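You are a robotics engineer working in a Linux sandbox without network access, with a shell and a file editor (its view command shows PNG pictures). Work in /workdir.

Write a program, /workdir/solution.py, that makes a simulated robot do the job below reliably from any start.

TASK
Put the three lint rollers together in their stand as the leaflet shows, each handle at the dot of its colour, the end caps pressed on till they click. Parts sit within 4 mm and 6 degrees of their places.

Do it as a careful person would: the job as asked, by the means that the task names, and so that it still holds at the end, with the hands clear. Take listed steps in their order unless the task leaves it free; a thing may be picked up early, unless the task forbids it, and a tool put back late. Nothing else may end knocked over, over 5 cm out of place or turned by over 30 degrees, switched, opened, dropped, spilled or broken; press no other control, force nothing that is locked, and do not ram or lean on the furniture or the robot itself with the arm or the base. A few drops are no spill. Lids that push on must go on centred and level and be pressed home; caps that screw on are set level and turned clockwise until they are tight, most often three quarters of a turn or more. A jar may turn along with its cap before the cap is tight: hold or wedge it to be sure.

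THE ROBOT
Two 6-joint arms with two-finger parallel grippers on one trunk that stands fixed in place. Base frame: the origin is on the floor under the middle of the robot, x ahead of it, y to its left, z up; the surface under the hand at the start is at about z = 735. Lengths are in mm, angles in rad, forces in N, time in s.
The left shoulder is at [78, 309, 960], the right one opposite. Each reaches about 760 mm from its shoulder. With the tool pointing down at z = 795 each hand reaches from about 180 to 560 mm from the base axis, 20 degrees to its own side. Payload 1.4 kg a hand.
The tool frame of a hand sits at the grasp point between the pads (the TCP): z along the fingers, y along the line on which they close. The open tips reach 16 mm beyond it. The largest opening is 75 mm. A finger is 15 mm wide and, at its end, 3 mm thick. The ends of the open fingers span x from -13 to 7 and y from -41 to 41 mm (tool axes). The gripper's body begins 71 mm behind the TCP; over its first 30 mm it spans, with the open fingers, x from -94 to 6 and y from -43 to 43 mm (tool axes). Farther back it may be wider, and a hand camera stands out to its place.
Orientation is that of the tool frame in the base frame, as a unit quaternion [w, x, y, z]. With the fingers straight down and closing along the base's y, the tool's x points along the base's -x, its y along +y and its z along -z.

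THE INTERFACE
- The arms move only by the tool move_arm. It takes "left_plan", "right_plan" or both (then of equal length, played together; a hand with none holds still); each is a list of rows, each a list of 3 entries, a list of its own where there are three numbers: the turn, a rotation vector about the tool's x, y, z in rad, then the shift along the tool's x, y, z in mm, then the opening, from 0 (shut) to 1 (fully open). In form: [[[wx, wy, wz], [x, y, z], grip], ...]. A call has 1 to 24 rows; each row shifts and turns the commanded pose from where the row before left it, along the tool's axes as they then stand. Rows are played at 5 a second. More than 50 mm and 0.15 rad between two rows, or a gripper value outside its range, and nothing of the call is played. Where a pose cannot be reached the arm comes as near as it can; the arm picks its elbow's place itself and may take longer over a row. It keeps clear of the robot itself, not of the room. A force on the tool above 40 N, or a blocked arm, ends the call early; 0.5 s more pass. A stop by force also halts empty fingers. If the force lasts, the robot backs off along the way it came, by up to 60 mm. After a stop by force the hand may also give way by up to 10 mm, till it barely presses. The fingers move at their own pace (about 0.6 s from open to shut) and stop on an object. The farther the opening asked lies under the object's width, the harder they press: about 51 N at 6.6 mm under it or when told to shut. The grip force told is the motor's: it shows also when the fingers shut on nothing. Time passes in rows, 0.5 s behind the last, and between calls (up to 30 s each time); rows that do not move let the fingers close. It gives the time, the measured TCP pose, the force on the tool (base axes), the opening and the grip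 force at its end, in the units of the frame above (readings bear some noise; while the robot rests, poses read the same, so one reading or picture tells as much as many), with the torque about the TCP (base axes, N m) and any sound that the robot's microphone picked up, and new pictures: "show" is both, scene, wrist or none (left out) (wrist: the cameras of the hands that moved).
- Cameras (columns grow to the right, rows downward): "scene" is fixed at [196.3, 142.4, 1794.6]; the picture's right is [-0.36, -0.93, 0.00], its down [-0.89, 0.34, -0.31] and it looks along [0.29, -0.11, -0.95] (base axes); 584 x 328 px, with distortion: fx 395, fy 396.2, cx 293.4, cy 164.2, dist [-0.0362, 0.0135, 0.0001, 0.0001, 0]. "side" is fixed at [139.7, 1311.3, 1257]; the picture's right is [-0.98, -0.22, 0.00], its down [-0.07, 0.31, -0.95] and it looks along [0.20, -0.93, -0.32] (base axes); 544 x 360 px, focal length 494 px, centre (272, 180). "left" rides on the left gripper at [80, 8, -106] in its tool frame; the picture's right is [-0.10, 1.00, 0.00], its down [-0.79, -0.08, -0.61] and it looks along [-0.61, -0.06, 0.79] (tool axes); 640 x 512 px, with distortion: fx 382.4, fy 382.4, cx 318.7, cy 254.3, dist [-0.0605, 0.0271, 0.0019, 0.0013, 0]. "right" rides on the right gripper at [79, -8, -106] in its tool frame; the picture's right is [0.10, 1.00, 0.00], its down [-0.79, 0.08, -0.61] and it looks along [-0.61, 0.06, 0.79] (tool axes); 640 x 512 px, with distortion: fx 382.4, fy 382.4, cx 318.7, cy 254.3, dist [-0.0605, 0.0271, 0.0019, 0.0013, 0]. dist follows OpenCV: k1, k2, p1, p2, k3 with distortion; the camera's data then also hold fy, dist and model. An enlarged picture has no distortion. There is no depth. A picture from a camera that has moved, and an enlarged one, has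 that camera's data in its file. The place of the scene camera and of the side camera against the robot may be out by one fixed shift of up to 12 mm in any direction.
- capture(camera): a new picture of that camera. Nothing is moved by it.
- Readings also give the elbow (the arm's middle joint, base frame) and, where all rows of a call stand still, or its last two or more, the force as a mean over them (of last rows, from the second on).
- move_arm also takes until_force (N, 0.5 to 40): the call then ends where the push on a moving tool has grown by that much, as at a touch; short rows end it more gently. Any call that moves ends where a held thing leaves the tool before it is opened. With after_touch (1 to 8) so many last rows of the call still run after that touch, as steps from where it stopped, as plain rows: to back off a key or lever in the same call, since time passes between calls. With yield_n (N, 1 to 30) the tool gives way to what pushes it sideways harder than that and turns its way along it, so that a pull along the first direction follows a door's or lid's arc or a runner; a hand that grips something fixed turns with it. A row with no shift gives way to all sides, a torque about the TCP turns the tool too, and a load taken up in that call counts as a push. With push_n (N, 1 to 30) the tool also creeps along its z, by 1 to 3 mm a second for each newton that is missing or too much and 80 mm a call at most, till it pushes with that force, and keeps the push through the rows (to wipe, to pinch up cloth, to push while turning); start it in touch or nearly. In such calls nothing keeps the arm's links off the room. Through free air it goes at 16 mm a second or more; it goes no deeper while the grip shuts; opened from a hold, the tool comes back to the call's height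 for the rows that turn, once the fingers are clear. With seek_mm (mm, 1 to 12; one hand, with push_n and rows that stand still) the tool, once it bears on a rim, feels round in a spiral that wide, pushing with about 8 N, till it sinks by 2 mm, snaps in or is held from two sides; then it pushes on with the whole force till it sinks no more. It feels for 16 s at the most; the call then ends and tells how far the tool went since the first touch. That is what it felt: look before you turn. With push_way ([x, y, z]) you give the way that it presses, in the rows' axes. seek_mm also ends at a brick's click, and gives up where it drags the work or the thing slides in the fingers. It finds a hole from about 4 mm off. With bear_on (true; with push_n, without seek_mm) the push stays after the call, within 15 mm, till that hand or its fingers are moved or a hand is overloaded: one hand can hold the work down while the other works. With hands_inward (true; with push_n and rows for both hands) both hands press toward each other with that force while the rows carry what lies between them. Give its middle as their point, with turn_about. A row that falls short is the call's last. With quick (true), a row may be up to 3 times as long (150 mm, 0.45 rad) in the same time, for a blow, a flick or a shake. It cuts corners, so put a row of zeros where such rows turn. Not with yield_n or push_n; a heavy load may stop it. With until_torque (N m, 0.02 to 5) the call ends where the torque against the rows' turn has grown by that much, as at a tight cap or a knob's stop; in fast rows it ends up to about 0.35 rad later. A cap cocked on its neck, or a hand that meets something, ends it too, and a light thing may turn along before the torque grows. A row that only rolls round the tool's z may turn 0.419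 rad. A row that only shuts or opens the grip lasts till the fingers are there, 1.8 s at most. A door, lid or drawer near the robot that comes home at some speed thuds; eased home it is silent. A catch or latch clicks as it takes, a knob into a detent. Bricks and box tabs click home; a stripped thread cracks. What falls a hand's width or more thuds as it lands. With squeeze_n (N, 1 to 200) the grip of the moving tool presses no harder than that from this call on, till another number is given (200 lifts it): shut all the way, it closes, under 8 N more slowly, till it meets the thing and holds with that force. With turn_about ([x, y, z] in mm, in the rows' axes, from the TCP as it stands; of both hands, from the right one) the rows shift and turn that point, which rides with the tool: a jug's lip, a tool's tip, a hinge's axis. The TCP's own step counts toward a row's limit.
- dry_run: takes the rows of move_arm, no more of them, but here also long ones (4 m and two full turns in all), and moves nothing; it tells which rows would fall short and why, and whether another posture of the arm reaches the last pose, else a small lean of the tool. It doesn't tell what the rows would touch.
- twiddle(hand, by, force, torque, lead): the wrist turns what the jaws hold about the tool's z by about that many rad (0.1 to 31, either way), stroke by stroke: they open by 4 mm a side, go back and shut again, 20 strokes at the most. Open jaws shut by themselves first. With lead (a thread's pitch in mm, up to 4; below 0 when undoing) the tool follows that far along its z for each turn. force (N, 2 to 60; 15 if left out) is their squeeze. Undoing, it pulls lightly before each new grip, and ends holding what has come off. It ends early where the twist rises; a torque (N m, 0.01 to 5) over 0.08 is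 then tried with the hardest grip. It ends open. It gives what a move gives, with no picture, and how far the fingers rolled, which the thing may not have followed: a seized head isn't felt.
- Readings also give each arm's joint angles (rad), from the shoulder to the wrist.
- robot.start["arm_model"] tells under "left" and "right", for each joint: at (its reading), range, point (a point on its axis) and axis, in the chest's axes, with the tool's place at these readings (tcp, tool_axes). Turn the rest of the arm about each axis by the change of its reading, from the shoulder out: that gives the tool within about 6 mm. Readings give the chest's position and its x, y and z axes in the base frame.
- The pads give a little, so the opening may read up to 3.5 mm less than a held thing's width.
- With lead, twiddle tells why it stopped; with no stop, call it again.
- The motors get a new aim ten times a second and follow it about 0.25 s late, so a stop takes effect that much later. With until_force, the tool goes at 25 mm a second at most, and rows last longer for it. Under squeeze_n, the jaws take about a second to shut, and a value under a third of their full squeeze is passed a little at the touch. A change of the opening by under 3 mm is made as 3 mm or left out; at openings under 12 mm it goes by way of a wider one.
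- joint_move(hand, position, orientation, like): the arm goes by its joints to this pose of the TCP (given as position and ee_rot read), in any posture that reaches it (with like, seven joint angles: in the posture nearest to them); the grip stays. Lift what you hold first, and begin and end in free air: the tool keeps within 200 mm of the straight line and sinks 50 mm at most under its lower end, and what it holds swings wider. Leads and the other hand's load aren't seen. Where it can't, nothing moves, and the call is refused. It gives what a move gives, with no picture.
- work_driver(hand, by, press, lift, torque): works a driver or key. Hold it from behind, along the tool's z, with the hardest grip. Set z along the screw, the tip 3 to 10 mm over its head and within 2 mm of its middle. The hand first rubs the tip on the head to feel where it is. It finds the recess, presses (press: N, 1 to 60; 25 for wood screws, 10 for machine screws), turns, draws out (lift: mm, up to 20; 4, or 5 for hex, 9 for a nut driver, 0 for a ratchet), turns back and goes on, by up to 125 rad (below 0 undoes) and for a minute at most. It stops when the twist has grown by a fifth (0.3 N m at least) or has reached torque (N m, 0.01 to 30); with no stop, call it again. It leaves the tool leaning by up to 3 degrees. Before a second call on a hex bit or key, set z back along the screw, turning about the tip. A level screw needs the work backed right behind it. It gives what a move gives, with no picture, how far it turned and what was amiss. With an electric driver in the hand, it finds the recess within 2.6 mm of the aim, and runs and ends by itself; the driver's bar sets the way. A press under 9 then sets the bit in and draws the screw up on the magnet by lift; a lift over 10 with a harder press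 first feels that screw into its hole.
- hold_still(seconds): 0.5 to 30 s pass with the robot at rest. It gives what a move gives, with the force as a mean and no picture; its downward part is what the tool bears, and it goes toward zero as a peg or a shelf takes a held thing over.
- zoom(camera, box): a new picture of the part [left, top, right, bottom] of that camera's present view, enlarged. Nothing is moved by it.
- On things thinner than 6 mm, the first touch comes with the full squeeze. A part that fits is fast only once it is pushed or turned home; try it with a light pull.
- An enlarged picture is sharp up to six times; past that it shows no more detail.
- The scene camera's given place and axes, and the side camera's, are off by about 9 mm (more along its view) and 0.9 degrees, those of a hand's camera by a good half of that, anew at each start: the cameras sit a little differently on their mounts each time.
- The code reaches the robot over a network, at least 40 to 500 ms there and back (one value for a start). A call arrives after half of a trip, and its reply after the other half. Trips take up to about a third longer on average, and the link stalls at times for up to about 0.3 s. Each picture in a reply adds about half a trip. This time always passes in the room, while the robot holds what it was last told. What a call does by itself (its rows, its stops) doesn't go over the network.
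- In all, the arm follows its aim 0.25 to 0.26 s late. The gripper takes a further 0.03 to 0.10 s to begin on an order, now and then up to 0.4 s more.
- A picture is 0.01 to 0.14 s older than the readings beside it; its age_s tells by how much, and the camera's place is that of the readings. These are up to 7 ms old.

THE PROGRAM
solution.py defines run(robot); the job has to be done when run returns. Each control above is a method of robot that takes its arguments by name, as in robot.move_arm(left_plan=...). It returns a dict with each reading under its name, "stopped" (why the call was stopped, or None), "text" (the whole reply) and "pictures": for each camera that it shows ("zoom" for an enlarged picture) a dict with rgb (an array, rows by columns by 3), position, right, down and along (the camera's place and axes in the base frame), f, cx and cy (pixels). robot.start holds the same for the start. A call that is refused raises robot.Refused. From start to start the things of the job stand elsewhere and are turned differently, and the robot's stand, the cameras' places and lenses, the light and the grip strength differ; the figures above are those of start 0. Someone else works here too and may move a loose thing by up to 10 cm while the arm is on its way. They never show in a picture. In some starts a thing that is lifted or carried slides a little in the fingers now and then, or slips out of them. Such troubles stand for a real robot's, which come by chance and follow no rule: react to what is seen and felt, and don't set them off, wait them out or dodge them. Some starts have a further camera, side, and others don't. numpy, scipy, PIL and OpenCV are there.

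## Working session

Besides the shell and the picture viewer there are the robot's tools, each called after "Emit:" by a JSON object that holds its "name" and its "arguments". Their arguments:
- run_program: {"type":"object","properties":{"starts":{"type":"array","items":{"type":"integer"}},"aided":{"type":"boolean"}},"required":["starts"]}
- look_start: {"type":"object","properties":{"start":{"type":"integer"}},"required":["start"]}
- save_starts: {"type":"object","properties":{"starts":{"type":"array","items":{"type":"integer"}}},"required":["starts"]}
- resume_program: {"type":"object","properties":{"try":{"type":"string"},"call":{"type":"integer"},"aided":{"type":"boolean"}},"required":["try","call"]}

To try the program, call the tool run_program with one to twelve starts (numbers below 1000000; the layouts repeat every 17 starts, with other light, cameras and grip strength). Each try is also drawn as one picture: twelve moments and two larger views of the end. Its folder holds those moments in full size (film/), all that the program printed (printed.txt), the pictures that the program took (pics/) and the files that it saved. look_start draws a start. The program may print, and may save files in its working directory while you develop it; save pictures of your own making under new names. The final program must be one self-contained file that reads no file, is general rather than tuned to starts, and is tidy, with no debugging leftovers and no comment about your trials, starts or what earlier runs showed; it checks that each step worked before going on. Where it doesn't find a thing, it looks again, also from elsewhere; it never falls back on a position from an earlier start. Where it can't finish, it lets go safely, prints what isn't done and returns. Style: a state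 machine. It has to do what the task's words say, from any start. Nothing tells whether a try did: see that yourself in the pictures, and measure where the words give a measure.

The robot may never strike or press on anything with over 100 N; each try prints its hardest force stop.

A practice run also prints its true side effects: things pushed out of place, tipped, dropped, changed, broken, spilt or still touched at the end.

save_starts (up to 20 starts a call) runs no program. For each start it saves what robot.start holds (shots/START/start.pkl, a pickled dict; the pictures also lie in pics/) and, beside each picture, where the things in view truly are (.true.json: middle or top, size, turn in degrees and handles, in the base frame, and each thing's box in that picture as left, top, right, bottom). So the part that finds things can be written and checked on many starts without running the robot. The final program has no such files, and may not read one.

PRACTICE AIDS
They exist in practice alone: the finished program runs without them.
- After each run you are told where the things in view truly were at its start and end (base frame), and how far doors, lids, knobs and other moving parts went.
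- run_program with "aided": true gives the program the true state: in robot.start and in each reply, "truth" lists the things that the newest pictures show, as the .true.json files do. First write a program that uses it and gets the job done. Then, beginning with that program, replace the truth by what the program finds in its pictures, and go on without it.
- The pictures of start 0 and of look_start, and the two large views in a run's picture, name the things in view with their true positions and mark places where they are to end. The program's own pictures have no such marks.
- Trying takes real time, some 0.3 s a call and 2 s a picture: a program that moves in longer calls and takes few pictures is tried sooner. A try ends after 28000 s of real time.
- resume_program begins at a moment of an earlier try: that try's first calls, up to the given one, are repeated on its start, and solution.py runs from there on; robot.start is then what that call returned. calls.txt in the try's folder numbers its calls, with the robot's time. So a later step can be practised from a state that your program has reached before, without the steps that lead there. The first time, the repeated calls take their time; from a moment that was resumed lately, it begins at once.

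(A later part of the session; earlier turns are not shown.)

```bash
cd /workdir && cat src/e_rig.py
```

```text
# ---------------------------------------------------------------- moving and looking

class Trouble(Exception):
    """A step did not work."""


def camera_pose(picture):
    U, _, V = np.linalg.svd(np.column_stack([picture["right"], picture["down"], picture["along"]]))
    return pose(U @ V, picture["position"])


class Rig:
    """The robot, with all that is known about it and about the things on the table."""

    def __init__(self, robot):
        self.robot, self.filter = robot, Filter()
        self.clutter, self.sounds, self.sightings, self.misses = np.zeros((0, 3)), [], [], []
        self.world = self.filter.add(Frame(np.eye(4)), np.zeros((6, 6)))
        self.scene = self.filter.add(Frame(camera_pose(robot.start["pictures"]["scene"])), spread((9, 9, 15), 1))
        self.arms = [Arm("left", 1), Arm("right", -1)]
        for arm in self.arms:
            self.filter.add(arm.parent, spread(8, 0.6))
            self.filter.add(arm, np.diag(Arm.ERRORS ** 2))
        self.parts = [self.filter.add(Part(kind, self.world), np.zeros((6, 6)))
                      for kind in ("stand", "leaflet") + tuple(np.repeat(STEPS, 3))]
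        self.read(robot.start)
        for arm in self.arms:
            arm.aim = arm.nominal(arm.q)
            arm.bracket = inv(arm.aim) @ camera_pose(robot.start["pictures"][arm.name])
            arm.camera = self.filter.add(Frame(arm.bracket, arm), spread((4, 4, 8), 0.7))

    def read(self, reply):
        for arm in self.arms:
            q = np.delete(reply[arm.name + "_joint angles"], 2)
            place = arm.nominal(q)[:3, 3]
            J = np.array([arm.nominal(q + d)[:3, 3] - place for d in 3e-4 * np.eye(6)]).T
            q += 3e-4 * J.T @ np.linalg.solve(J @ J.T + 0.1 ** 2 * np.eye(3), reply[arm.name + "_position"] - place)
            if arm.q is not None and np.abs(q - arm.q).max() > 1.5e-3:
                moved = np.abs(q - arm.q)
                arm.play = np.clip(arm.play + (q - arm.q) / 3e-3, -1, 1)
                self.filter.forget(slice(arm.at.start, arm.at.start + 6), np.diag(Arm.ERRORS[:6] ** 2))
                self.filter.loosen(slice(arm.at.start + 6, arm.at.start + 12), np.diag(moved) * (0.1 * DEG) ** 2)
            arm.q, arm.opening = q, reply[arm.name + "_opening"]
            arm.force, arm.squeeze = np.array(reply[arm.name + "_wrist_force"]), reply[arm.name + "_grip_force"]
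            arm.correct(0)
        self.sounds += re.findall(r"[a-z]+", str(reply.get("heard", "")))
        return reply

    def other(self, arm):
        return self.arms[arm is self.arms[0]]

    # ---- moving

    def play(self, arm, poses, **options):
        """Commands these poses, one a row. Tells why that was stopped, if it was."""
        for first in range(0, len(poses), 24):
            rows = []
            for T in poses[first:first + 24]:
                step, arm.aim = untwist(inv(arm.aim) @ T), T
                rows.append([step[3:].tolist(), step[:3].tolist(), arm.grip])
            reply = self.read(self.robot.move_arm(**{arm.name + "_plan": rows}, **options))
            if reply["stopped"] or "out of reach" in reply["text"]:
                arm.aim = arm.nominal(arm.q)
                return reply["stopped"] or "out of reach"
        return None

    def follow(self, arm, path, step=45.0, rest=0, **options):
        """Takes the joints through these angles, leading them against their friction, in rows of at most step mm."""
        poses, command, start = [], arm.inverse(arm.aim), arm.q
        for goal in path:
            arm.way = np.where(np.abs(goal - start) > 0.1 * DEG, np.sign(goal - start), arm.way)
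            if np.abs(start + arm.lead - command).max() > 0.3 * DEG and step < 45:
                poses += arm.steps(command, start + arm.lead, 45)
                command = start + arm.lead
            poses += arm.steps(command, goal + arm.lead, step)
            start, command = goal, goal + arm.lead
        return self.play(arm, poses + poses[-1:] * rest, **options)

    def nudge(self, arm, move, run_up=0.0, step=4.0):
        """Turns some joints by these angles while the others rest in the middle of their friction."""
        goal, moved = arm.q + move, move != 0
        arm.way = np.where(moved, np.sign(move if np.isscalar(run_up) else run_up), arm.way)
        end = goal + np.where(moved, arm.lead, arm.leads.mean(0))
        start = end - move if np.isscalar(run_up) else goal - run_up + arm.leads.mean(0)
        poses = arm.steps(arm.inverse(arm.aim), start, 45)
        stopped = self.play(arm, poses + poses[-1:] + arm.steps(start, end, step))
        return goal, moved, stopped

    def settle(self, arm, point, target, within, along_shoulder=False, tries=10):
        """Brings a point of the tool to within these bounds of the target, with the lightest joints that can.

        With along_shoulder it is enough that turning the shoulder would bring it there.
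        """
        for _ in range(tries):
            J, error = arm.levers(point), target - apply(arm.pose, point)
            rises = J[2] > 0
            if along_shoulder:
                flat = np.eye(3) - np.outer(J[:, 1] / J[2, 1], UP)
                J, error = flat @ J, flat @ error
            J, error = J / np.c_[list(within)], error / within
            if np.linalg.norm(error) < 1:
                return True
            for joints in ([4], [3], [3, 4], [2, 3], [2, 3, 4], [0, 2, 3], [0, 1, 2, 3]):
                move = np.zeros(6)
                move[joints] = np.linalg.solve(J[:, joints].T @ J[:, joints] + 100 * np.eye(len(joints)), J[:, joints].T @ error)
                if np.linalg.norm(error - J @ move) < 0.65 and np.abs(move).max() < 1.0 * DEG:
                    break
            goal, moved, _ = self.nudge(arm, move, np.where(rises, -1, 1) * (move != 0) * 0.9 * DEG)
            arm.learn(goal, moved)
        return False

    def push_down(self, arm, point, force):
        """Bears down on what is under a point of the tool, by loading each joint with its share, and eases off."""
        rest = arm.q + arm.leads.mean(0)
        loaded = rest - force * arm.levers(point)[2] / Arm.STIFFNESS
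        down = arm.steps(arm.inverse(arm.aim), loaded, 24)
        return self.play(arm, down + down[-1:] * 3 + arm.steps(loaded, rest, 24))

    def jump(self, arm, q):
        """Goes to these joint angles by an absolute command, which also tells the commanded pose anew."""
        T = arm.nominal(q)
        x, y, z, w = Rotation.from_matrix(T[:3, :3]).as_quat()
        self.read(self.robot.joint_move(hand=arm.name, position=T[:3, 3].tolist(), orientation=[w, x, y, z],
                                        like=np.insert(q, 2, 0).tolist()))
        arm.aim = T

    def set_opening(self, arm, opening, rows=3, **options):
        arm.grip = float(np.clip(opening / OPEN, 0, 1))
        return self.play(arm, [arm.aim] * rows, **options)

    def obstacles(self, *without):
        parts = [part for part in self.parts if not (part.lost or part in without or part.parent in self.arms)]
        return np.vstack([TRUNK.cloud] + [apply(part.pose, part.shape.cloud) for part in parts])

    @staticmethod
    def clearance(cloud, T, shape):
        """The gap between a shape at the pose T and the table or these points."""
        return min(shape.gap(cloud, T), apply(T, shape.points)[:, 2].min() - TABLE)

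    def room(self, arm, cloud, T, opening):
        load = self.clearance(cloud, T @ arm.held.T, arm.held.shape) if arm.held else 50
        return min(self.clearance(cloud, T, hand_shape(round(opening))), load)

    def route(self, arm, goal):
        """Joint angles that lead to the goal with the hand and its load clear of everything."""
        cloud = np.vstack([self.obstacles(), self.clutter])

        def gap(q):
            T = arm.at_joints(q)
            return self.room(arm, cloud, T, max(arm.opening, arm.grip * OPEN)), T[:3, 3]

        def free(a, b):
            at, length = 0.0, np.abs(b - a) @ (600, 600, 450, 250, 200, 140)
            while at < length:
                room, place = gap(a + (b - a) * at / length)
                if room < min([25] + [end - 2 + 0.15 * np.linalg.norm(place - spot) for end, spot in ends]):
                    return False
                at += max(room, 12)
            return True

        def aside(q, size):
            T = arm.nominal(q)
            inward = unit((arm.mount - T)[:3, 3] * (1, 1, 0))
            move = size * RNG.uniform((0.2, -0.2, -0.4), (1, 1, 0.4)) @ [UP, inward, np.cross(UP, inward)]
            q = arm.inverse(pose(rot(np.cross(UP, inward) * RNG.uniform(0, size / 400)) @ T[:3, :3], T[:3, 3] + move))
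            return q if arm.margin(q) > 0.05 else None

        ends = [gap(arm.q), gap(goal)]
        for size in np.r_[0, np.linspace(40, 260, 150)]:
            path = [arm.q] + [q for q in (aside(arm.q, size), aside(goal, size)) if size and q is not None] + [goal]
            if all(free(a, b) for a, b in zip(path, path[1:])):
                return path[1:]
        raise Trouble(f"no free way for the {arm.name} arm")

    def travel(self, arm, goal):
        self.jump(arm, np.clip(arm.q + arm.lead / 2, Arm.LOW + 0.01, Arm.HIGH - 0.01))
        stopped = self.follow(arm, self.route(arm, goal), rest=1)
        if stopped:
            raise Trouble(f"the {arm.name} arm was stopped on its way: {stopped}")

    def slide(self, arm, T, step=10.0, **options):
        """Moves the tool to T on a straight line."""
        start = arm.pose
        move = untwist(inv(start) @ T)
        count = 1 + int(np.linalg.norm(move * (1, 1, 1, 150, 150, 150)) / 30)
        return self.follow(arm, [arm.reach(start @ twist(move * k / count)) for k in range(1, count + 1)], step, **options)

    def back_off(self, arm, move):
        """Shifts the tool by as much of this move as the arm can reach."""
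        for share, inward in itertools.product((1, 0.7, 0.4), (0, 15)):
            T = shift(*(share * move + inward * unit((arm.mount - arm.pose)[:3, 3]))) @ arm.pose
            if arm.margin(arm.solve(T)) > 0.03:
                return self.slide(arm, T, step=15)
        return None

    # ---- looking

    def visible(self, view, camera, part):
        """The edges of the part that the camera can see, as a function of its pose in the camera's frame."""
        others = [(other.shape, inv(other.pose) @ part.pose) for other in self.parts if not (other is part or other.lost)]

        def edges(T):
            eye = inv(T)[:3, 3]
            X, D = part.shape.edges(eye)
            seen = view.shows(view.pixels(apply(T, X))) & (apply(T, X)[:, 2] > 30)
            fingers = [(hand_shape(round(camera.parent.opening), False), camera.T @ T)] if camera.parent else []
            for shape, into in others + fingers:
                if seen.any():
                    seen[seen] = ~shape.hides(apply(into, X[seen]), apply(into, eye), 1.2)
            return X[seen], D[seen]
        return edges

    def see(self, view, camera, part):
        """Follows a part. True: it is seen; False: it is not where it should be; None: the picture does not tell."""
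        edges, guess = self.visible(view, camera, part), inv(camera.pose) @ part.pose
        doubt, slack = self.filter.doubt(camera, part), part.slack()
        fit = Fit(view, edges, guess, doubt)
        if fit.expected < 30:
            return None
        if not (fit.good and fit.share > 0.8 and fit.support > 0.4 and fit.surprise < 15):
            shifted = Fit(view, edges, guess, doubt + slack)
            better = not fit.good or shifted.share > fit.share + 0.08 or shifted.support > fit.support + 0.3
            enough = shifted.count > (80 if part.kind == "stand" else 25)
            if shifted.good and shifted.share > 0.7 and enough and (better or fit.surprise > 15):
                fit = shifted
                self.filter.loosen(part.at, slack)
            elif not fit.good:
                return None if max(fit.share, shifted.share) > 0.6 else False
        self.take_in(camera, part, fit)
        return True

    def take_in(self, camera, part, fit):
        telling = np.r_[np.ones(5), part.kind not in ROUND]
        self.filter.observe(camera, part, fit.T, fit.info * np.outer(telling, telling), fit.slope * telling)

    def see_fingers(self, view, arm):
        """Finds how the camera sits on the hand."""
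        fit = Fit(view, lambda T: finger_edges(arm.opening), inv(arm.camera.T), self.filter.doubt(arm.camera, arm))
        if fit.good:
            self.filter.observe(arm.camera, arm, fit.T, fit.info / 2, fit.slope / 2)
        return fit.good

    def capture(self, arm):
        """A picture from the hand, taken where the last readings put it."""
        for _ in range(6):
            picture = self.robot.capture(camera=arm.name)["pictures"][arm.name]
            moved = untwist(inv(arm.nominal(arm.q) @ arm.bracket) @ camera_pose(picture))
            if np.linalg.norm(moved[:3]) < 1.3 and np.linalg.norm(moved[3:]) < 0.25 * DEG:
                break
            say('      cap moved',np.round(tw(moved),2))
            self.read(self.robot.hold_still(seconds=0.5))
        return View(picture)

    def whole_scene(self):
        return View(self.robot.capture(camera="scene")["pictures"]["scene"])

    def look(self, arm, parts, fingers=False):
        """Follows these parts in a picture from the hand, and tells for each what see tells."""
        view = self.capture(arm)
        if fingers:
            self.see_fingers(view, arm)
        return {part: self.see(view, arm.camera, part) for part in parts if not part.lost}

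    def vantage(self, arm, point, distance, turn=0.0):
        """Takes the hand to where its camera sees this point clear of the fingers, if it can."""
        cloud, options = self.obstacles(), []
        for pitch, farther, aside in itertools.product(range(10, 60, 10), (0, 50, 110, 190), (0, -15, 15)):
            R = tool_axes(heading(point - arm.mount[:3, 3]) + (turn + aside) * DEG, pitch * DEG)
            T = pose(R, point - R @ (arm.camera.T[:3, 3] + (distance + farther) * unit(np.array([-0.33, 0, 1]))))
            options.append((abs(pitch - 20) + 0.5 * farther + abs(aside), T))
        for _, T in sorted(options, key=lambda option: option[0]):
            if arm.margin(arm.solve(T)) > 0.1 and self.room(arm, cloud, T, OPEN) > 30:
                self.travel(arm, arm.solve(T))
                return True
        return False

    def park(self, arm):
        yaw = arm.side * 65 * DEG
        goal = arm.inverse(pose(tool_axes(yaw, 15 * DEG), apply(arm.mount, rot(yaw * UP) @ (290, 0, 45))))
        if np.abs(goal - arm.q).max() > 0.05:
            self.travel(arm, goal)

    def miss(self, part):
        """Notes that a close look did not find the part, so that a thing which only resembles it is passed over."""
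        part.lost = True
        self.misses.append(part.middle)

    def find(self, view, camera, part):
        """Searches the table in the picture for a lost part."""
        before, options = part.pose, []
        for rest, turns in RESTS[part.kind]:
            for T in view.remember((part.kind, rest.tobytes()), sweep, camera.pose, part.shape, rest, turns):
                part.T, part.parent = T, self.world
                if any(np.linalg.norm(other.middle - part.middle) < 25 for other in self.parts if not other.lost):
                    continue
                ray = pose(turn_onto(UP, camera.pose[:3, 3] - part.middle), part.middle)
                depth = np.sqrt(self.filter.doubt(self.world, camera)[2, 2]) + 1
                cov = part.on_table(*SEARCH_DOUBT[part.kind]) + part.about(ray, (0, 0, depth), (1, 1, 0))
                fit = Fit(view, self.visible(view, camera, part), inv(camera.pose) @ T, cov)
                misses = sum(np.linalg.norm(place - part.middle) < 12 for place in self.misses)
                options.append((fit.good * fit.share - 0.06 * misses, fit, T))
        merit, fit, part.T = max(options + [(0.68, None, before)], key=lambda option: option[0])
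        if fit:
            self.filter.forget(part.at, part.on_table(25, 8))
            self.take_in(camera, part, fit)
            part.lost = False
            if part.kind != "leaflet":
                self.sightings.append((part.kind, part.pose if part.kind == "handle" else pose(p=part.middle)))
            if part.kind == "handle" or part.tints is None:
                colours = view.colours(view.pixels(apply(fit.T, SWATCHES.get(part.kind, np.zeros((1, 3))))))
                part.tints = colours / colours.sum(-1, keepdims=True)

    def note_clutter(self, view):
        """Takes whatever else shows more than a straight edge on the table to be an obstacle as high as a bottle."""
        field = view.field(1.5).copy()
        for part in self.parts:
            if not part.lost:
                u = view.pixels(apply(inv(self.scene.pose) @ part.pose, part.shape.points)).astype(np.int32)
                outline = cv2.convexHull(u)
                cv2.fillConvexPoly(field, outline, (0, 0))
                cv2.polylines(field, [outline], True, (0, 0), 60)
        strong = (np.linalg.norm(field, axis=-1) > 0.55).astype(np.float32)
        bent = cv2.blur(strong, (45, 45)) - np.linalg.norm(cv2.blur(unit(field) * strong[..., None], (45, 45)), axis=-1)
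        ground = box(np.arange(*AREA[0], 8.0), np.arange(*AREA[1], 8.0), [TABLE])
        u = view.pixels(apply(inv(self.scene.pose), ground))
        ground = ground[(sample(cv2.blur(strong, (13, 13)), u) > 0.12) & (sample(bent, u) > 0.025)]
        rays = self.scene.pose[:3, 3] - ground
        self.clutter = np.vstack([ground + rays * height / rays[:, 2:] for height in (10, 45, 80)])

    def overview(self, points):
        """One sharp picture from above of all around these points, pieced together from enlargements."""
        plain = View(self.robot.start["pictures"]["scene"])
        u = plain.pixels(apply(inv(self.scene.pose), points))
        u = u[plain.shows(u, 0)]
        scale = np.linalg.norm(self.scene.pose[:3, 3] - points.mean(0)) * 1.5 / plain.f[0]
        tile = plain.size / scale
        corner = np.clip(u.min(0) - 10, 0, plain.size - tile)
        cells = np.unique(((u - corner) // (tile - 6)).astype(int), axis=0)
        f, centre = plain.f[0] * scale, (plain.centre - corner) * scale
        size = tuple(int(n) for n in (cells.max(0) + 1) * (tile - 6) * scale + 30)
        canvas = np.zeros((size[1], size[0], 3), np.uint8)
        for cell in cells:
            low = np.clip(corner + cell * (tile - 6), 0, plain.size - tile - 1e-3)
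            piece = self.robot.zoom(camera="scene", box=np.r_[low, low + tile].tolist())["pictures"]["zoom"]
            k = f / piece["f"]
            M = np.array([[k, 0, centre[0] - k * piece["cx"]], [0, k, centre[1] - k * piece["cy"]]])
            cv2.warpAffine(piece["rgb"], M, size, canvas, cv2.INTER_CUBIC, cv2.BORDER_TRANSPARENT)
        return View({"rgb": canvas, "f": f, "cx": centre[0], "cy": centre[1]})
```

```bash
cd /workdir && cat src/c_vision.py src/d_model.py
```

```text
# ---------------------------------------------------------------- pictures

class View:
    """A picture with its lens. Points are given in the camera's frame."""

    def __init__(self, picture):
        self.rgb = picture["rgb"]
        self.size = np.array(self.rgb.shape[1::-1])
        self.f = np.array([picture["f"], picture.get("fy", picture["f"])], float)
        self.centre = np.array([picture["cx"], picture["cy"]], float)
        self.dist = np.array(picture.get("dist", np.zeros(5)), float)
        self.smooth = cv2.GaussianBlur(self.rgb.astype(np.float32), (0, 0), 0.8)
        self.known = {}

    def pixels(self, X):
        x, y = np.moveaxis(np.clip(X[..., :2] / np.maximum(X[..., 2:], 1), -1.5, 1.5), -1, 0)
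        k1, k2, p1, p2, k3 = self.dist
        r = x * x + y * y
        bent = [x * k + 2 * p1 * x * y + p2 * (r + 2 * x * x), y * k + p1 * (r + 2 * y * y) + 2 * p2 * x * y]
        return np.stack(bent, -1) * self.f + self.centre

    def shows(self, u, margin=4):
        return ((u > margin) & (u < self.size - 1 - margin)).all(-1)

    def colours(self, u):
        return sample(self.smooth, u)

    def project(self, T, X, D):
        """Pixels and normals of edge points at pose T, and how the pixels move with a twist of T."""
        u = self.pixels(apply(T, X))
        along = unit(self.pixels(apply(T, X + 0.1 * D)) - u)
        steps = np.diag([1e-2] * 3 + [1e-4] * 3)
        J = np.stack([(self.pixels(apply(T @ twist(d), X)) - u) / d.sum() for d in steps], -1)
        return u, along[:, ::-1] * (1, -1), J

    def find_edges(self, u, normal, reach):
        """Offsets along the normals to the likeliest edges within reach, and weights for their contrast."""
        half = int(2 * reach + 2)
        d = np.arange(-half, half + 1.0)
        line = u[:, None] + normal[:, None] * np.r_[-half - 1, d, half + 1][:, None]
        across = 1.5 * normal[:, None, ::-1] * (1, -1)
        colour = sum(self.colours(line + k * across) for k in (-1, 0, 1)) / 3
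        change, mean = (colour[:, 2:] - colour[:, :-2]) / 2, colour.mean(1, keepdims=True) + 1
        change -= 0.6 * unit(mean) * (change * unit(mean)).sum(-1, keepdims=True)    # shadows count for less
        slope = np.linalg.norm(change, axis=-1) * 28 / np.sqrt(mean.sum(-1) + 50)
        peak = np.zeros(slope.shape, bool)
        peak[:, 1:-1] = (slope[:, 1:-1] >= slope[:, :-2]) & (slope[:, 1:-1] > slope[:, 2:])
        merit = peak * np.minimum(slope, 10 + 0.2 * slope) * np.exp(-0.5 * (d / reach) ** 2)
        k = np.clip(merit.argmax(1), 1, 2 * half - 1)
        a, b, c = (slope[np.arange(len(k)), k + i] for i in (-1, 0, 1))
        offset = d[k] + np.clip(0.5 * (a - c) / np.minimum(a - 2 * b + c, -1e-6), -0.5, 0.5)
        return offset, np.clip((b - 1.5) / 3, 0, 1) * (merit.max(1) > 0)

    def remember(self, key, function, *arguments):
            self.known[key] = function(self, *arguments)

    def field(self, blur):
        return self.remember(blur, edge_field, blur)


def sample(image, u):
    grid = u.reshape(len(u), -1, 2).astype(np.float32)
    values = cv2.remap(image, grid, None, cv2.INTER_LINEAR, borderMode=cv2.BORDER_REPLICATE)
    return values.reshape(u.shape[:-1] + image.shape[2:])


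def edge_field(view, blur):
    """The direction of the edges as (cos, sin) of twice its angle, with a length that saturates at one."""
    total = view.smooth.sum(-1, keepdims=True)
    image = np.dstack([400 * view.smooth / (total + 30), 0.3 * total])
    gx, gy = cv2.Sobel(image, -1, 1, 0) / 8, cv2.Sobel(image, -1, 0, 1) / 8
    field = np.dstack([(gx * gx - gy * gy).sum(-1), 2 * (gx * gy).sum(-1)])
    strength = (gx * gx + gy * gy).sum(-1, keepdims=True)
    return cv2.GaussianBlur(field / (strength + 36), (0, 0), blur)


def double_angle(normal):
    return np.column_stack([normal[:, 0] ** 2 - normal[:, 1] ** 2, 2 * normal[:, 0] * normal[:, 1]])


class Fit:
    """A pose in the camera's frame as the edges give it, starting from a guess with a covariance.

    share: how many of the expected edge points were found; support: the same for those that fix the
    least certain direction; surprise: the squared distance from the guess, in standard deviations.
    """

    def __init__(self, view, edges, guess, cov):
        self.view, self.edges, self.guess, self.cov = view, edges, guess, cov + spread(0.1, 0.15)
        self.T, self.count, self.share, self.support, self.surprise = guess, 0, 0.0, 0.0, 0.0
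        X, D = edges(guess)
        self.expected = len(X)
        if len(X) < 12:
            return
        u, normal, J = view.project(guess, X, D)
        doubt = np.sqrt(np.einsum("nij,jk,nik->n", J, cov, J).mean())
        starts = self.search(u, normal, J, doubt) if doubt > 2.5 else [np.zeros(6)]
        results = [self.refine(guess @ twist(start), 4.0 if doubt > 1.5 else 2.5) for start in starts]
        self.T, self.count, self.share, self.support, self.surprise, self.info, self.slope = max(
            results, key=lambda result: result[2] + 0.3 * result[3] - 0.004 * result[4])

    @property
    def good(self):
        return bool(self.share > 0.6 and self.support > 0.2 and self.count >= 20 and self.surprise < 30)

    def search(self, u, normal, J, doubt):
        """A few distinct twists at which the edges of the picture run like those of the shape."""
        keep = RNG.permutation(len(u))[:100]
        u, J, wanted = u[keep], J[keep], double_angle(normal[keep])
        root = np.linalg.cholesky(self.cov)
        moves = (J @ root).reshape(-1, 6).T

        def merit(z, blur):
            found = sample(self.view.field(blur), u + (z @ moves).reshape(len(z), -1, 2))
            return (found * wanted).sum(-1).mean(1) * blur - 0.004 * (z * z).sum(1)

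        z = 1.4 * RNG.standard_normal((int(np.clip(30 * doubt ** 2, 500, 24000)), 6))
        z = z[np.argsort(-merit(z, 3))[:40]]
        for size, blur in ((4, 3), (2.5, 3), (2, 1.5), (1, 1.5)):
            tries = z[:, None] + RNG.standard_normal((len(z), 30, 6)) * min(size / doubt, 0.7)
            merits = merit(tries.reshape(-1, 6), blur).reshape(len(z), -1)
            z = tries[np.arange(len(z)), merits.argmax(1)][np.argsort(-merits.max(1))]
        chosen = []
        for candidate in z:
            if len(chosen) < 3 and all(((candidate - other) @ moves).std() > 3 for other in chosen):
                chosen.append(candidate)
        return [root @ candidate for candidate in chosen]

    def refine(self, T, reach):
        """Draws the shape onto the nearest edges. A seventh unknown is how much fatter it looks than it is."""
        prior = block_diag(np.linalg.inv(self.cov), 1 / 0.35 ** 2)
        for reach in (reach, reach, 2.0, 1.5, 1.3, 1.3):
            X, D = self.edges(T)
            if len(X) < 12:
                return T, 0, 0.0, 0.0, 0.0, None, None
            u, normal, J = self.view.project(T, X, D)
            offset, contrast = self.view.find_edges(u, normal, reach)
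            A = np.column_stack([np.einsum("ni,nij->nj", normal, J), np.ones(len(X))])
            moved, step = np.r_[untwist(inv(self.guess) @ T), 0], np.zeros(7)
            worth = min(0.5, 30 / len(X)) / 0.35 ** 2    # neighbouring points share their errors
            for _ in range(5):
                weight = worth * contrast / (1 + ((offset - A @ step) / (0.6 * reach)) ** 2) ** 2
                info = A.T @ (A * weight[:, None])
                step = np.linalg.solve(info + prior, A.T @ (weight * offset) - prior @ moved)
            T = T @ twist(step[:6])
        rest = offset - A @ step
        found = (np.abs(rest) < 1.0) & (contrast > 0.3)
        support = eigvalsh(worth * A[found].T @ A[found] + prior, worth * A.T @ A + prior)[0]
        moved = untwist(inv(self.guess) @ T)
        info = info[:6, :6] - np.outer(info[6, :6], info[6, :6]) / (info + prior)[6, 6]
        return T, found.sum(), found.mean(), support, moved @ prior[:6, :6] @ moved, info, A[:, :6].T @ (weight * rest)


def sweep(view, eye, shape, rest, turns, count=8):
    """Poses on the table at which the shape's edges run like those in the picture, the likeliest first."""
    (near, far), (right, left) = AREA
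    grid = box(np.arange(-60, 60, 3), np.arange(-60, 60, 3), [0])
    field, found = view.field(3), []
    for x, y, turn in itertools.product(np.arange(near + 60, far + 60, 120), np.arange(right + 60, left + 60, 120), turns):
        placed = pose(rot(turn * DEG * UP), (x, y, TABLE)) @ rest
        T = inv(eye) @ placed
        if T[2, 3] < 50 or not view.shows(view.pixels(T[:3, 3]), -90 * view.f[0] / T[2, 3]):
            continue
        X, D = shape.edges(inv(T)[:3, 3])
        keep = np.linspace(0, len(X) - 1, 64).astype(int)
        u, normal, J = view.project(T, X[keep], D[keep])
        moves = (grid @ placed[:3, :3] @ J[..., :3].reshape(-1, 3).T).reshape(len(grid), -1, 2)
        merit = sample(field, u + moves).reshape(len(grid), -1) @ double_angle(normal).ravel()
        peaks = np.flatnonzero(merit == cv2.dilate(merit.reshape(40, 40), np.ones((9, 9))).ravel())
        found += [(merit[k], shift(*grid[k]) @ placed) for k in peaks[np.argsort(-merit[peaks])[:4]]]
    chosen = []
    for _, T in sorted(found, key=lambda entry: -entry[0]):
        if len(chosen) < count and all(np.linalg.norm(T[:3, 3] - other[:3, 3]) > 15 for other in chosen):
            chosen.append(T)
    return chosen


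# ---------------------------------------------------------------- the model of the scene

class Frame:
    """A pose against a parent frame. Its error is a twist in the filter's state."""

    def __init__(self, T, parent=None):
        self.T, self.parent, self.J, self.at = T, parent, np.eye(6), None

    @property
    def pose(self):
        return self.parent.pose @ self.T if self.parent else self.T

    def correct(self, d):
        self.T = self.T @ twist(d)


class Filter:
    """An iterated Kalman filter over a tree of frames."""

    def __init__(self):
        self.frames, self.P = [], np.zeros((0, 0))

    def add(self, frame, cov):
        frame.at = slice(len(self.P), len(self.P) + len(cov))
        self.frames.append(frame)
        self.P = block_diag(self.P, cov)
        return frame

    def loosen(self, at, cov):
        self.P[at, at] += cov

    def forget(self, at, cov):
        self.P[at], self.P[:, at] = 0, 0
        self.loosen(at, cov)

    def jacobian(self, frame):
        J, below = np.zeros((6, len(self.P))), np.eye(4)
        while frame:
            J[:, frame.at] = adjoint(inv(below)) @ frame.J
            below, frame = frame.T @ below, frame.parent
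        return J

    def between(self, a, b):
        """The pose of b in a, and how it changes with the state."""
        T = inv(a.pose) @ b.pose
        return T, self.jacobian(b) - adjoint(inv(T)) @ self.jacobian(a)

    def doubt(self, a, b):
        H = self.between(a, b)[1]
        return H @ self.P @ H.T

    def attach(self, frame, parent):
        frame.T, H = self.between(parent, frame)
        frame.parent = parent
        self.P[frame.at] = H @ self.P
        self.P[:, frame.at] = self.P @ H.T

    def observe(self, a, b, T, info, slope=np.zeros(6)):
        """Takes in that b lies at T in a, with this information matrix."""
        done = np.zeros(len(self.P))
        for _ in range(3):
            guess, H = self.between(a, b)
            PH = self.P @ H.T
            gain = PH @ np.linalg.inv(np.eye(6) + info @ H @ PH)
            step = gain @ (slope - info @ (untwist(inv(T) @ guess) - H @ done)) - done
            for frame in self.frames:
                frame.correct(step[frame.at])
            done += step
        self.P -= gain @ info @ PH.T
        self.P = (self.P + self.P.T) / 2


class Arm(Frame):
    """The tool's frame. The joints: base yaw, shoulder, elbow, wrist pitch, wrist yaw, roll."""

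    LOW = np.array([-2.58, -1.535, 0.4, -1.535, 0.035, -2.059])
    HIGH = np.array([3.02, 2.059, 3.054, 1.535, 3.106, 2.059])
    REST = np.array([0, 0, 90, 90, 90, 0]) * DEG
    AXES = np.eye(3)[[2, 1, 1, 1, 0, 2]]
    LINKS = np.array([(20, 0, 0), (0, 0, 264), (245, 0, 60), (0, 0, -74), (0, 0, 0), (-44, 0, -166.3)])
    LEADS = np.outer((1, -1), (0.27, 0.9, 0.55, 0.3, 0.35, 0.35)) * DEG
    light_gap = 7.7    # the opening to ask for so that the fingers barely hold a rod
    STIFFNESS = np.array([80, 80, 80, 12.5, 12.5, 12.5]) * 1000    # N mm per rad
    # Errors of each joint: jitter, offset, gain, backlash and sag; then of each link's length.
    ERRORS = np.r_[np.array([[0.04] * 6, [2, 2, 2, 3.5, 3, 3.5], [0.6] * 6, [0.12] * 6, [0.5] * 6]).ravel() * DEG,
                   [1.0] * 6]

    def __init__(self, name, side):
        self.mount = shift(60, 300 * side, 960)
        super().__init__(np.eye(4), Frame(self.mount))
        self.name, self.side, self.signs = name, side, np.array([-side, 1, 1, 1, side, side], float)
        self.errors, self.play, self.q = np.zeros(36), np.zeros(6), None
        self.way = np.ones(6)
        self.leads = self.LEADS.copy()
        self.aim = self.bracket = self.camera = self.held = None
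        self.calibrated = False
        self.grip, self.opening = 1.0, OPEN

    def chain(self, q, stretch=np.zeros(6)):
        """The frames of the six joints and the tool, against the arm's base."""
        frames, T = [], np.eye(4)
        for axis, angle, link, extra in zip(self.AXES, (q - self.REST) * self.signs, self.LINKS, stretch):
            frames.append(T @ pose(rot(axis * angle)))
            T = frames[-1] @ shift(*(link + extra * unit(link)))
        return np.array(frames), T @ pose(DOWN)

    def nominal(self, q):
        return self.mount @ self.chain(q)[1]

    def inverse(self, T):
        """The joint angles that read as the pose T, or None."""
        wrist = apply(inv(self.mount) @ T, (-44, 0, -166.3))
        yaw = heading(wrist)
        R = rot(-yaw * UP) @ T[:3, :3]
        lean = np.arctan2(-R[0, 2], -R[2, 2])
        x, z = np.hypot(*wrist[:2]) + 74 * np.sin(lean) - 20, wrist[2] + 74 * np.cos(lean)
        fore = np.hypot(245, 60)
        cosine = (x * x + z * z - 264 ** 2 - fore ** 2) / (2 * 264 * fore)
        if abs(cosine) >= 1:
            return None
        bend = np.arccos(cosine)
        shoulder = np.arctan2(x, z) - np.arctan2(fore * np.sin(bend), 264 + fore * cosine)
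        elbow = bend + np.arctan2(60, 245) - np.pi / 2
        R = rot([0, -lean, 0]) @ R @ DOWN
        angles = (yaw, shoulder, elbow, lean - shoulder - elbow,
                  np.arctan2(-R[1, 2], R[2, 2]), np.arctan2(-R[0, 1], R[0, 0]))
        return self.REST + self.signs * angles

    def actual(self, q):
        """Where the tool truly is against the base at these readings, and how that changes with the errors."""
        frames, T = self.chain(q)
        axes = np.einsum("nij,nj->ni", frames[:, :3, :3], self.AXES) * self.signs[:, None]
        sag = np.cross(axes, T[:3, 3] - frames[:, :3, 3])[:, 2] / 400
        causes = np.hstack([np.diag(cause) for cause in (np.ones(6), np.ones(6), q - self.REST, self.play, sag)])
        frames, T = self.chain(q + causes @ self.errors[:30], self.errors[30:])
        axes = np.einsum("nij,nj->ni", frames[:, :3, :3], self.AXES) * self.signs[:, None]
        turns = np.hstack([np.cross(frames[:, :3, 3], axes), axes]).T
        stretches = np.hstack([np.einsum("nij,nj->ni", frames[:, :3, :3], unit(self.LINKS)), np.zeros((6, 3))]).T
        return T, adjoint(inv(T)) @ np.hstack([turns @ causes, stretches])

    def at_joints(self, q):
        return self.parent.T @ self.actual(q)[0]

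    @property
    def lead(self):
        """How far the command has to run ahead of each joint, the way it last went."""
        return np.where(self.way > 0, *self.leads)

    def solve(self, T, rounds=3):
        """The readings at which the tool truly has the pose T, or None."""
        q = self.inverse(T)
        for _ in range(rounds):
            if q is not None:
                q = self.inverse(self.nominal(q) @ inv(self.at_joints(q)) @ T)
        return q

    def reach(self, T):
        q = self.solve(T)
        if self.margin(q) < 0.02:
            raise Trouble(f"a pose is out of the {self.name} arm's reach")
        return q

    def learn(self, goal, moved):
        """Corrects the leads by what the joints that moved fell short of their goal."""
        short = np.clip(goal - self.q, -0.8 * DEG, 0.8 * DEG) * moved
        self.leads[(self.way < 0).astype(int), np.arange(6)] += 0.35 * short
        self.leads = np.clip(self.leads, self.LEADS - 0.9 * DEG, self.LEADS + 0.9 * DEG)

    def levers(self, point):
        """How a point of the tool moves with each joint."""
        here = apply(self.pose, point)
        return np.array([apply(self.at_joints(self.q + d), point) - here for d in 1e-4 * np.eye(6)]).T * 1e4

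    def steps(self, start, goal, step):
        """Poses on the way between two joint angles, at most step mm apart."""
        start, goal = np.clip([start, goal], self.LOW + 0.01, self.HIGH - 0.01)
        for count in itertools.count(1 + int(np.abs(goal - start).max() / 0.14)):
            poses = [self.nominal(q) for q in np.linspace(start, goal, count + 1)]
            rows = np.array([untwist(inv(a) @ b) for a, b in zip(poses, poses[1:])])
            if (np.linalg.norm(rows.reshape(-1, 2, 3), axis=2) < (step, min(step * 0.006, 0.14))).all():
                return poses[1:]

    def margin(self, q):
        return -1.0 if q is None else min((q - self.LOW).min(), (self.HIGH - q).min())

    def correct(self, d):
        self.errors += d
        self.T, self.J = self.actual(self.q)


class Part(Frame):
    """A thing on the table, in a hand, or in its place on the stand."""

    def __init__(self, kind, parent):
        super().__init__(np.eye(4), parent)
        self.kind, self.shape = kind, SHAPES[kind]
        self.lost, self.tints, self.failures = True, None, 0

    @property
    def middle(self):
        return apply(self.pose, self.shape.centre)

    @property
    def upright(self):
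        return self.pose[2, 2] > 0.9

    def about(self, frame, mm, degrees):
        """The covariance of the part's twist for shifts and turns along the axes of this pose."""
        A = adjoint(inv(self.pose) @ frame)
        return A @ spread(mm, degrees) @ A.T

    def on_table(self, mm, degrees):
        return self.about(pose(p=self.middle), (mm, mm, 0.2), (0.2, 0.2, degrees))

    def slack(self):
        """How it may have moved unseen."""
        if isinstance(self.parent, Arm):
            return self.about(self.parent.pose, (5, 1, 5), (2, 6, 2))
        if not isinstance(self.parent, Part):
            return self.on_table(5, 4)
        if self.kind == "handle":
            return self.about(self.pose @ shift(z=20), (0.5, 0.5, 2), (2, 2, 2))
        return spread((0.5, 0.5, 5), 1)
```

```bash
cd /workdir && cat dev/log.py dev/plans.py dev/build.py dev/sub.py dev/show.sh dev/off.py dev/mont.py dev/lst.py; ls; ls runs | tail -5; ls shots | head -50
```

```text
# ---- development only
import pickle,time,os,sys,traceback
np.set_printoptions(precision=2,suppress=True,linewidth=220)
LOG=open('dev.txt','w');SHOTS=[];CUR={}
def say(*a):
    print(*[f'{x:.2f}' if isinstance(x,(float,np.floating)) else x for x in a],file=LOG,flush=True)
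def tw(d): return np.r_[d[:3],d[3:]/DEG]
class Spy:
    def __init__(s,robot): s.r=robot;s.start=robot.start;s.Refused=robot.Refused;s.n=0;s.t=0;s.truth=robot.start.get('truth');s.last=robot.start
    def __getattr__(s,name):
        def call(**k):
            out=getattr(s.r,name)(**k);s.n+=1
            if 'truth' in out: s.truth=out['truth']
            if 'time' in out and 'left_position' in out: s.t=out['time'];s.last=out
            extra=[l for l in out['text'].split('\n') if not l.startswith(('left_','right_','time','chest','left j','right j','truth'))] if name not in('capture','zoom') else []
            if out.get('stopped') or extra: say(f'   #{s.n} {name}',out.get('stopped'),'|',' '.join(extra)[:300])
            if out.get('pictures'): CUR['pic']=list(out['pictures'].values())[0]
            return out
        return call
_capture=Rig.capture
def capture(self,arm,*a,**k):
    v=_capture(self,arm,*a,**k);name=arm.name;v.n=self.robot.n;v.marks=[];v.pic=CUR['pic'];v.arm=name;v.opening=arm.opening;v.mount=arm.camera.T.copy();flush();SHOTS.append(v);return v
Rig.capture=capture
def flush():
    while SHOTS:
        v=SHOTS.pop();im=v.rgb.copy()
        for name,T,X,good in v.marks:
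            for p in v.pixels(apply(T,X)): cv2.circle(im,(int(p[0]*8),int(p[1]*8)),7,(0,255,0) if good else (255,0,255),-1,cv2.LINE_AA,3)
        cv2.imwrite(f'v{v.n:04d}.jpg',im[...,::-1],[1,85])
        pickle.dump(dict(pic={**v.pic,'rgb':cv2.imencode('.png',v.rgb)[1]},marks=v.marks,arm=v.arm,opening=v.opening,mount=v.mount),open(f'v{v.n:04d}.pkl','wb'))
_Fit=Fit.__init__
def fit_init(self,*a,**k):
    _Fit(self,*a,**k);CUR.setdefault('fits',[]).append(self)
Fit.__init__=fit_init
def name_of(r,p): return p.kind+str([q for q in r.parts if q.kind==p.kind].index(p))
def report(view,name,good):
    fits=CUR.get('fits',[])
    if not fits: return
    f=max(fits,key=lambda f:f.share)
    if hasattr(view,'marks'): view.marks.append((name,f.T,f.edges(f.T)[0],good))
    say(f'     v{getattr(view,"n",0)} {name} {good}',' '.join(f'[{f.count} {f.share:.2f} u{f.support:.2f} s{f.surprise:.0f}]' for f in fits),np.round(tw(untwist(inv(f.guess)@f.T)),1))
_see=Rig.see
def see(self,view,camera,part,*a,**k):
    CUR['fits']=[];good=_see(self,view,camera,part,*a,**k)
    if good is not None: report(view,name_of(self,part),good)
    return good
Rig.see=see
_sf=Rig.see_fingers
def see_fingers(self,view,arm):
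    CUR['fits']=[];good=_sf(self,view,arm);report(view,'fingers',good);return good
Rig.see_fingers=see_fingers
def side(r,P,z=5,cam='side'):
    c=r.robot.start['pictures'].get(cam)
    if c is None: return
    d=np.array(P)-c['position'];H,W=c['rgb'].shape[:2]
    u=c['cx']+c['f']*(d@c['right'])/(d@c['along']);v=c['cy']+c['f']*(d@c['down'])/(d@c['along'])
    u=np.clip(u,W/z/2,W-W/z/2-.01);v=np.clip(v,H/z/2,H-H/z/2-.01)
    p=r.robot.zoom(camera=cam,box=[float(b) for b in(u-W/z/2,v-H/z/2,u+W/z/2,v+H/z/2)])['pictures']['zoom']
    cv2.imwrite(f's{r.robot.n:04d}.jpg',p['rgb'][...,::-1])

def watch(r,P,z=4):
    state(r,JOB.arm,'  watch')
    if os.path.exists('/workdir/tmp/zoom'): side(r,P,z)
def state(r,a,tag):
    extra=''
    if a.held:
        h=a.held;extra=f'| in hand {np.round(apply(h.T,(0,0,KINDS[h.kind].height)),1)} a{np.degrees(np.arctan2(-h.T[0,2],-h.T[2,2])):.0f} tilt {np.degrees(np.arccos(min(1,h.pose[2,2]))):.1f}'
        if JOB.socket is not None and np.linalg.norm(JOB.place(0)[:2,3]-h.pose[:2,3])<30:
            z=JOB.height();extra+=f' off {np.round((h.pose-JOB.place(min(z,KINDS[h.kind].mouth)))[:2,3],1)} h{z:.1f}'
    say(f'#{r.robot.n} t{r.robot.t}',tag,a.name[0],np.round(a.pose[:3,3]),'p%.0f'%np.degrees(np.arccos(-a.pose[2,2])),'o',a.opening,'g',r.robot.last[a.name+'_grip_force'],'F',a.force,extra)
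def traced(name):
    f=getattr(Job,name)
    def g(self):
        state(self.rig,self.arm,name.upper()+(' '+name_of(self.rig,self.part) if self.part else ''))
        if name in SNAP: snap(self,name)
        try: return f(self)
        except Trouble as t: say('!!!! TROUBLE',t);raise
    g.__name__=name;setattr(Job,name,g)
for _n in 'survey choose calibrate fetch raise_handle lift set_down put_back insert seat check recover finish search press give_up inspect'.split():
    if hasattr(Job,_n): traced(_n)
_plan=Planner.plan
def plan(self):
    t=time.process_time();p=_plan(self);say('   plan',name_of(self.rig,self.part),np.round(self.part.middle),p.merit,p.arm and p.arm.name,'' if p.grasp is None else 'pitch %.0f yaw %.0f'%(np.degrees(np.arctan2(-p.grasp[2,0],-p.grasp[2,2])),np.degrees(heading(p.grasp[:3,1]))-90),'' if p.rest is None else np.round(p.rest[:3,3]),'cpu',time.process_time()-t);return p
Planner.plan=plan
_settle=Rig.settle
def settle(self,arm,point,target,*a,**k):
    n=self.robot.n;e=apply(arm.pose,point)-target;ok=_settle(self,arm,point,target,*a,**k);say('   settle',ok,(self.robot.n-n),np.round(e,1),'->',np.round(apply(arm.pose,point)-target,1));return ok
Rig.settle=settle
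_find=Rig.find
def find(self,view,camera,part):
    CUR['fits']=[];_find(self,view,camera,part);say('   find',name_of(self,part),not part.lost,np.round(part.middle),np.sort([round(f.share,2) for f in CUR['fits']])[::-1][:5])
Rig.find=find
_clutter=Rig.note_clutter
def note_clutter(self,view):
    _clutter(self,view);n=self.robot.n;cv2.imwrite(f'over{n:04d}.png',view.rgb[...,::-1]);pickle.dump(dict(f=view.f[0],cx=view.centre[0],cy=view.centre[1],T=camera_pose(self.robot.start['pictures']['scene']),T2=self.scene.pose),open(f'over{n:04d}.pkl','wb'))
    im=view.rgb.copy();C=inv(self.scene.pose)
    for p in view.pixels(apply(C,self.clutter)): cv2.circle(im,(int(p[0]),int(p[1])),3,(255,0,255),-1)
    for part in self.parts:
        if not part.lost:
            for p in view.pixels(apply(C@part.pose,part.shape.edges(inv(C@part.pose)[:3,3])[0])): cv2.circle(im,(int(p[0]),int(p[1])),2,(0,255,0),-1)
    cv2.imwrite(f'map{n:04d}.jpg',cv2.resize(im[...,::-1],None,fx=.6,fy=.6,interpolation=cv2.INTER_AREA))
Rig.note_clutter=note_clutter
SNAP=('choose','insert','seat','recover','press','check','survey')
class Pk(pickle.Pickler):
    def persistent_id(s,o):
        if isinstance(o,Spy): return 'spy'
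        if isinstance(o,Shape): return 'S'+[k for k in SHAPES if SHAPES[k] is o][0]
        if isinstance(o,type) and globals().get(o.__name__) is o: return 'C'+o.__name__
class Un(pickle.Unpickler):
    def persistent_load(s,i): return s.spy if i=='spy' else SHAPES[i[1:]] if i[0]=='S' else globals()[i[1:]]
    def find_class(s,m,n): return globals()[n] if n in('Plan','Job','Rig','Filter','Frame','Arm','Part','View') else super().find_class(m,n)
def snap(job,name):
    try:
        with open(f'job{job.rig.robot.n:04d}_{name}.pkl','wb') as f: Pk(f).dump(job)
    except Exception as e: say('snap failed',repr(e)[:200])
def restore(robot):
    """resume: /workdir/tmp/resume names a job pickle"""
    path=open('/workdir/tmp/resume').read().strip();spy=Spy(robot);base=os.path.basename(path)
    spy.n=int(base[3:7]);spy.t=robot.start.get('time',0);spy.start=pickle.load(open(os.path.dirname(path)+'/first.pkl','rb'));spy.last=spy.start
    pickle.dump(spy.start,open('first.pkl','wb'))
    u=Un(open(path,'rb'));u.spy=spy;job=u.load()
    for a in job.rig.arms:
        if not hasattr(a,'bracket'): a.bracket=inv(a.nominal(np.delete(spy.start[a.name+'_joint angles'],2)))@camera_pose(spy.start['pictures'][a.name])
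    job.rig.sounds=getattr(job.rig,'sounds',[])
    return job,base[8:-4]
def run(robot):
    global JOB
    t0=time.time()
    try:
        if robot.start.get('time',1)>0:
            JOB,first=restore(robot)
            if 'experiment' in globals(): experiment(JOB)
            else: JOB.run(getattr(JOB,first))
        else:
            pickle.dump(robot.start,open('first.pkl','wb'));JOB=Job(Spy(robot));JOB.run(JOB.survey)
    except Exception: say(traceback.format_exc())
    flush();say('END real',time.time()-t0)
def side_check(job):
    """lateral offset (along the side picture's right) between the held part's foot and the support's top, by the side camera"""
    r=job.rig;part=job.part;c=r.robot.start['pictures'].get('side')
    if c is None: return
    side(r,part.pose[:3,3],6);v=View(CUR['pic']);cam=Frame(camera_pose(c));res=[]
    roller=job.rollers[job.socket];sup=roller[-1] if roller else None
    if sup is None: return
    f0=Fit(v,r.visible(v,cam,sup),inv(cam.pose)@sup.pose,sup.about(pose(p=sup.middle),15,1));C=sup.pose@inv(f0.T);cam=Frame(C)
    for p,z in((part,0),(roller[0],170) if part.kind!='refill' else (roller[1],79)):
        f=Fit(v,r.visible(v,cam,p),inv(C)@p.pose,p.about(pose(p=apply(p.pose,(0,0,z))),2.5,1));res.append((apply(f.T,(0,0,z))-apply(f.guess,(0,0,z)),f.count,f.share))
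    say('   SIDE err(right,down)',(res[0][0]-res[1][0])[:2],[(x[1],round(x[2],2)) for x in res],f0.share)
# offline: plan every part of every layout from the true poses, in order
exec(open('/workdir/dev/off.py').read())
def true_job(s):
    class R: Refused=KeyError
    r=R();r.start=pickle.load(open(f'/workdir/shots/{s}/start.pkl','rb'));job=Job(r);rig=job.rig;seen={}
    for f in glob.glob(f'/workdir/shots/{s}/pics/*.true.json'):
        for t in json.load(open(f))['things']: seen[(t['name'],tuple(t['centre']))]=t
    other=[]
    for t in seen.values():
        k,T=true_pose(t)
        if 'lint roller leaflet' in t['name']: k,T='leaflet',pose(rot((t['yaw']+90)*DEG*UP),[*t['centre'][:2],735])
        if k is None:
            if 'leaflet' not in t['name']: other.append(box(*[np.linspace(c-e/2,c+e/2,4) for c,e in zip(t['centre'],np.minimum(t['size'],60))]))
            continue
        p=[p for p in rig.parts if p.kind==k and p.lost][0];p.T=T;p.lost=False
        if k!='leaflet': rig.sightings.append((k,T if k=='handle' else pose(p=p.middle)))
    rig.clutter=np.vstack(other+[np.zeros((0,3))]);return job
if __name__=='__main__':
  for s in map(int,sys.argv[1:]):
    job=true_job(s);rig=job.rig;out=[];t=time.time()
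    for step,kind in enumerate(STEPS):
        parts=sorted([p for p in job.loose(kind) if not p.lost],key=lambda p:np.linalg.norm(p.middle-job.stand.middle))
        for k,part in enumerate(parts):
            if len(job.rollers[k])!=step: continue
            job.part,job.socket=part,k;p=job.planner().plan();d=lambda p:'NONE' if p.arm is None else f'{p.arm.name[0]}{p.merit:.0f}/p{np.degrees(np.arctan2(-p.grasp[2,0],-p.grasp[2,2])):.0f}'
            txt=d(p)
            if p.merit<20 or p.rest is not None: txt+=str(part.middle[:2].astype(int))
            if p.rest is not None: part.T=p.rest;txt+='>'+d(job.planner().plan())
            out.append(txt);part.T=job.place(KINDS[kind].seat);job.rollers[k].append(part)
    print(s,f'{time.time()-t:.0f}s',' '.join(out),flush=True)
import sys,glob,os
os.chdir('/workdir')
s=''.join(open(f).read() for f in sorted(glob.glob('src/*.py')))
for f in sys.argv[1:]: s+='\n\n'+open(f).read()
compile(s,'solution.py','exec')
open('solution.py','w').write(s);print(len(s.splitlines()),'lines')
A,B,C,D,E,F=['/workdir/src/'+n for n in('a_head.py','b_shapes.py','c_vision.py','d_model.py','e_rig.py','f_plan.py')];G='/workdir/src/g_job.py'
L='/workdir/dev/log.py'
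def sub(path,a,b,n=1):
    s=open(path).read();assert s.count(a)>=1,(path,a);open(path,'w').write(s.replace(a,b) if n==0 else s.replace(a,b,n))
def between(path,a,b,new):
    s=open(path).read();i=s.index(a);j=s.index(b,i);open(path,'w').write(s[:i]+new+s[j:])
#!/bin/bash
# show.sh [run] : condensed log
d=${1:-$(ls -d /workdir/runs/* | tail -1)}; [ -d "$d" ] || d=$(ls -d /workdir/runs/$1* | tail -1)
grep -v -E "^ +v[0-9]+ \w+ True \[[^]]*\] \[ *-?[0-9.]+ +-?[0-9.]+ +-?[0-9.]+ +-?[0-9.]+ +-?[0-9.]+ +-?[0-9.]+ *\]$" $d/dev.txt | grep -v "^   find" | tr -s ' ' | sed 's/; the commanded pose now.*//' | cut -c1-175
exec(open('/workdir/dev/lib.py').read())
def say(*a): print(*a)
def watch(*a): pass
class Un(pickle.Unpickler):
    def persistent_load(s,i): return None if i=='spy' else SHAPES[i[1:]] if i[0]=='S' else globals()[i[1:]]
    def find_class(s,m,n): return globals()[n] if n in('Plan','Job','Rig','Filter','Frame','Arm','Part','View') else super().find_class(m,n)
def job_of(pattern): return Un(open(sorted(glob.glob('/workdir/runs/'+pattern))[-1],'rb')).load()
import sys
from PIL import Image, ImageDraw
def mont(files,out,cols=2,scale=1.0,label=True):
    ims=[Image.open(f).convert('RGB') for f in files]
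    ims=[i.resize((int(i.width*scale),int(i.height*scale)),Image.LANCZOS) for i in ims]
    w=max(i.width for i in ims);h=max(i.height for i in ims)
    rows=(len(ims)+cols-1)//cols
    M=Image.new('RGB',(w*cols,h*rows))
    d=ImageDraw.Draw(M)
    for k,i in enumerate(ims):
        M.paste(i,((k%cols)*w,(k//cols)*h))
        if label: d.text(((k%cols)*w+3,(k//cols)*h+3),'/'.join(files[k].split('/')[-3:]).replace('/pics',''),fill=(255,255,0),stroke_width=1,stroke_fill=(0,0,0))
    M.save(out)
if __name__=='__main__':
    mont(sys.argv[4:],sys.argv[1],int(sys.argv[2]),float(sys.argv[3]))
import json,pickle,glob,sys
for s in map(int,sys.argv[1:]):
    st=pickle.load(open(f'shots/{s}/start.pkl','rb'))
    seen={}
    for f in glob.glob(f'shots/{s}/pics/*.true.json'):
        for t in json.load(open(f))['things']:
            seen[(t['name'],tuple(t['centre']))]=t
    print('START',s,list(st['pictures']),st['left_position'],st['right_position'],st['chest position'],st['pictures']['scene']['position'])
    out={}
    for k,t in sorted(seen.items()):
        if 'roller' in t['name'] or 'refill' in t['name']:
            out.setdefault(t['name']+str([int(v) for v in t['size']])+f" z{int(t['foot_top_z'][0])}",[]).append(f"({int(t['centre'][0])},{int(t['centre'][1])})"+(f"y{int(t['yaw'])}t{t['tilt']}" if 'handle' in t['name'] or 'stand' in t['name'] or t['tilt'] else ''))
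        else: out.setdefault('other',[]).append(f"{t['name']}({int(t['centre'][0])},{int(t['centre'][1])})")
    for k,v in out.items(): print('   ',k,' '.join(v))
dev
pics
runs
shots
solution.py
src
start0
tmp
024_start0
025_start0
026_start0
027_start0
028_start0
0
1
10
11
12
13
14
15
16
2
3
4
5
6
7
8
9
```

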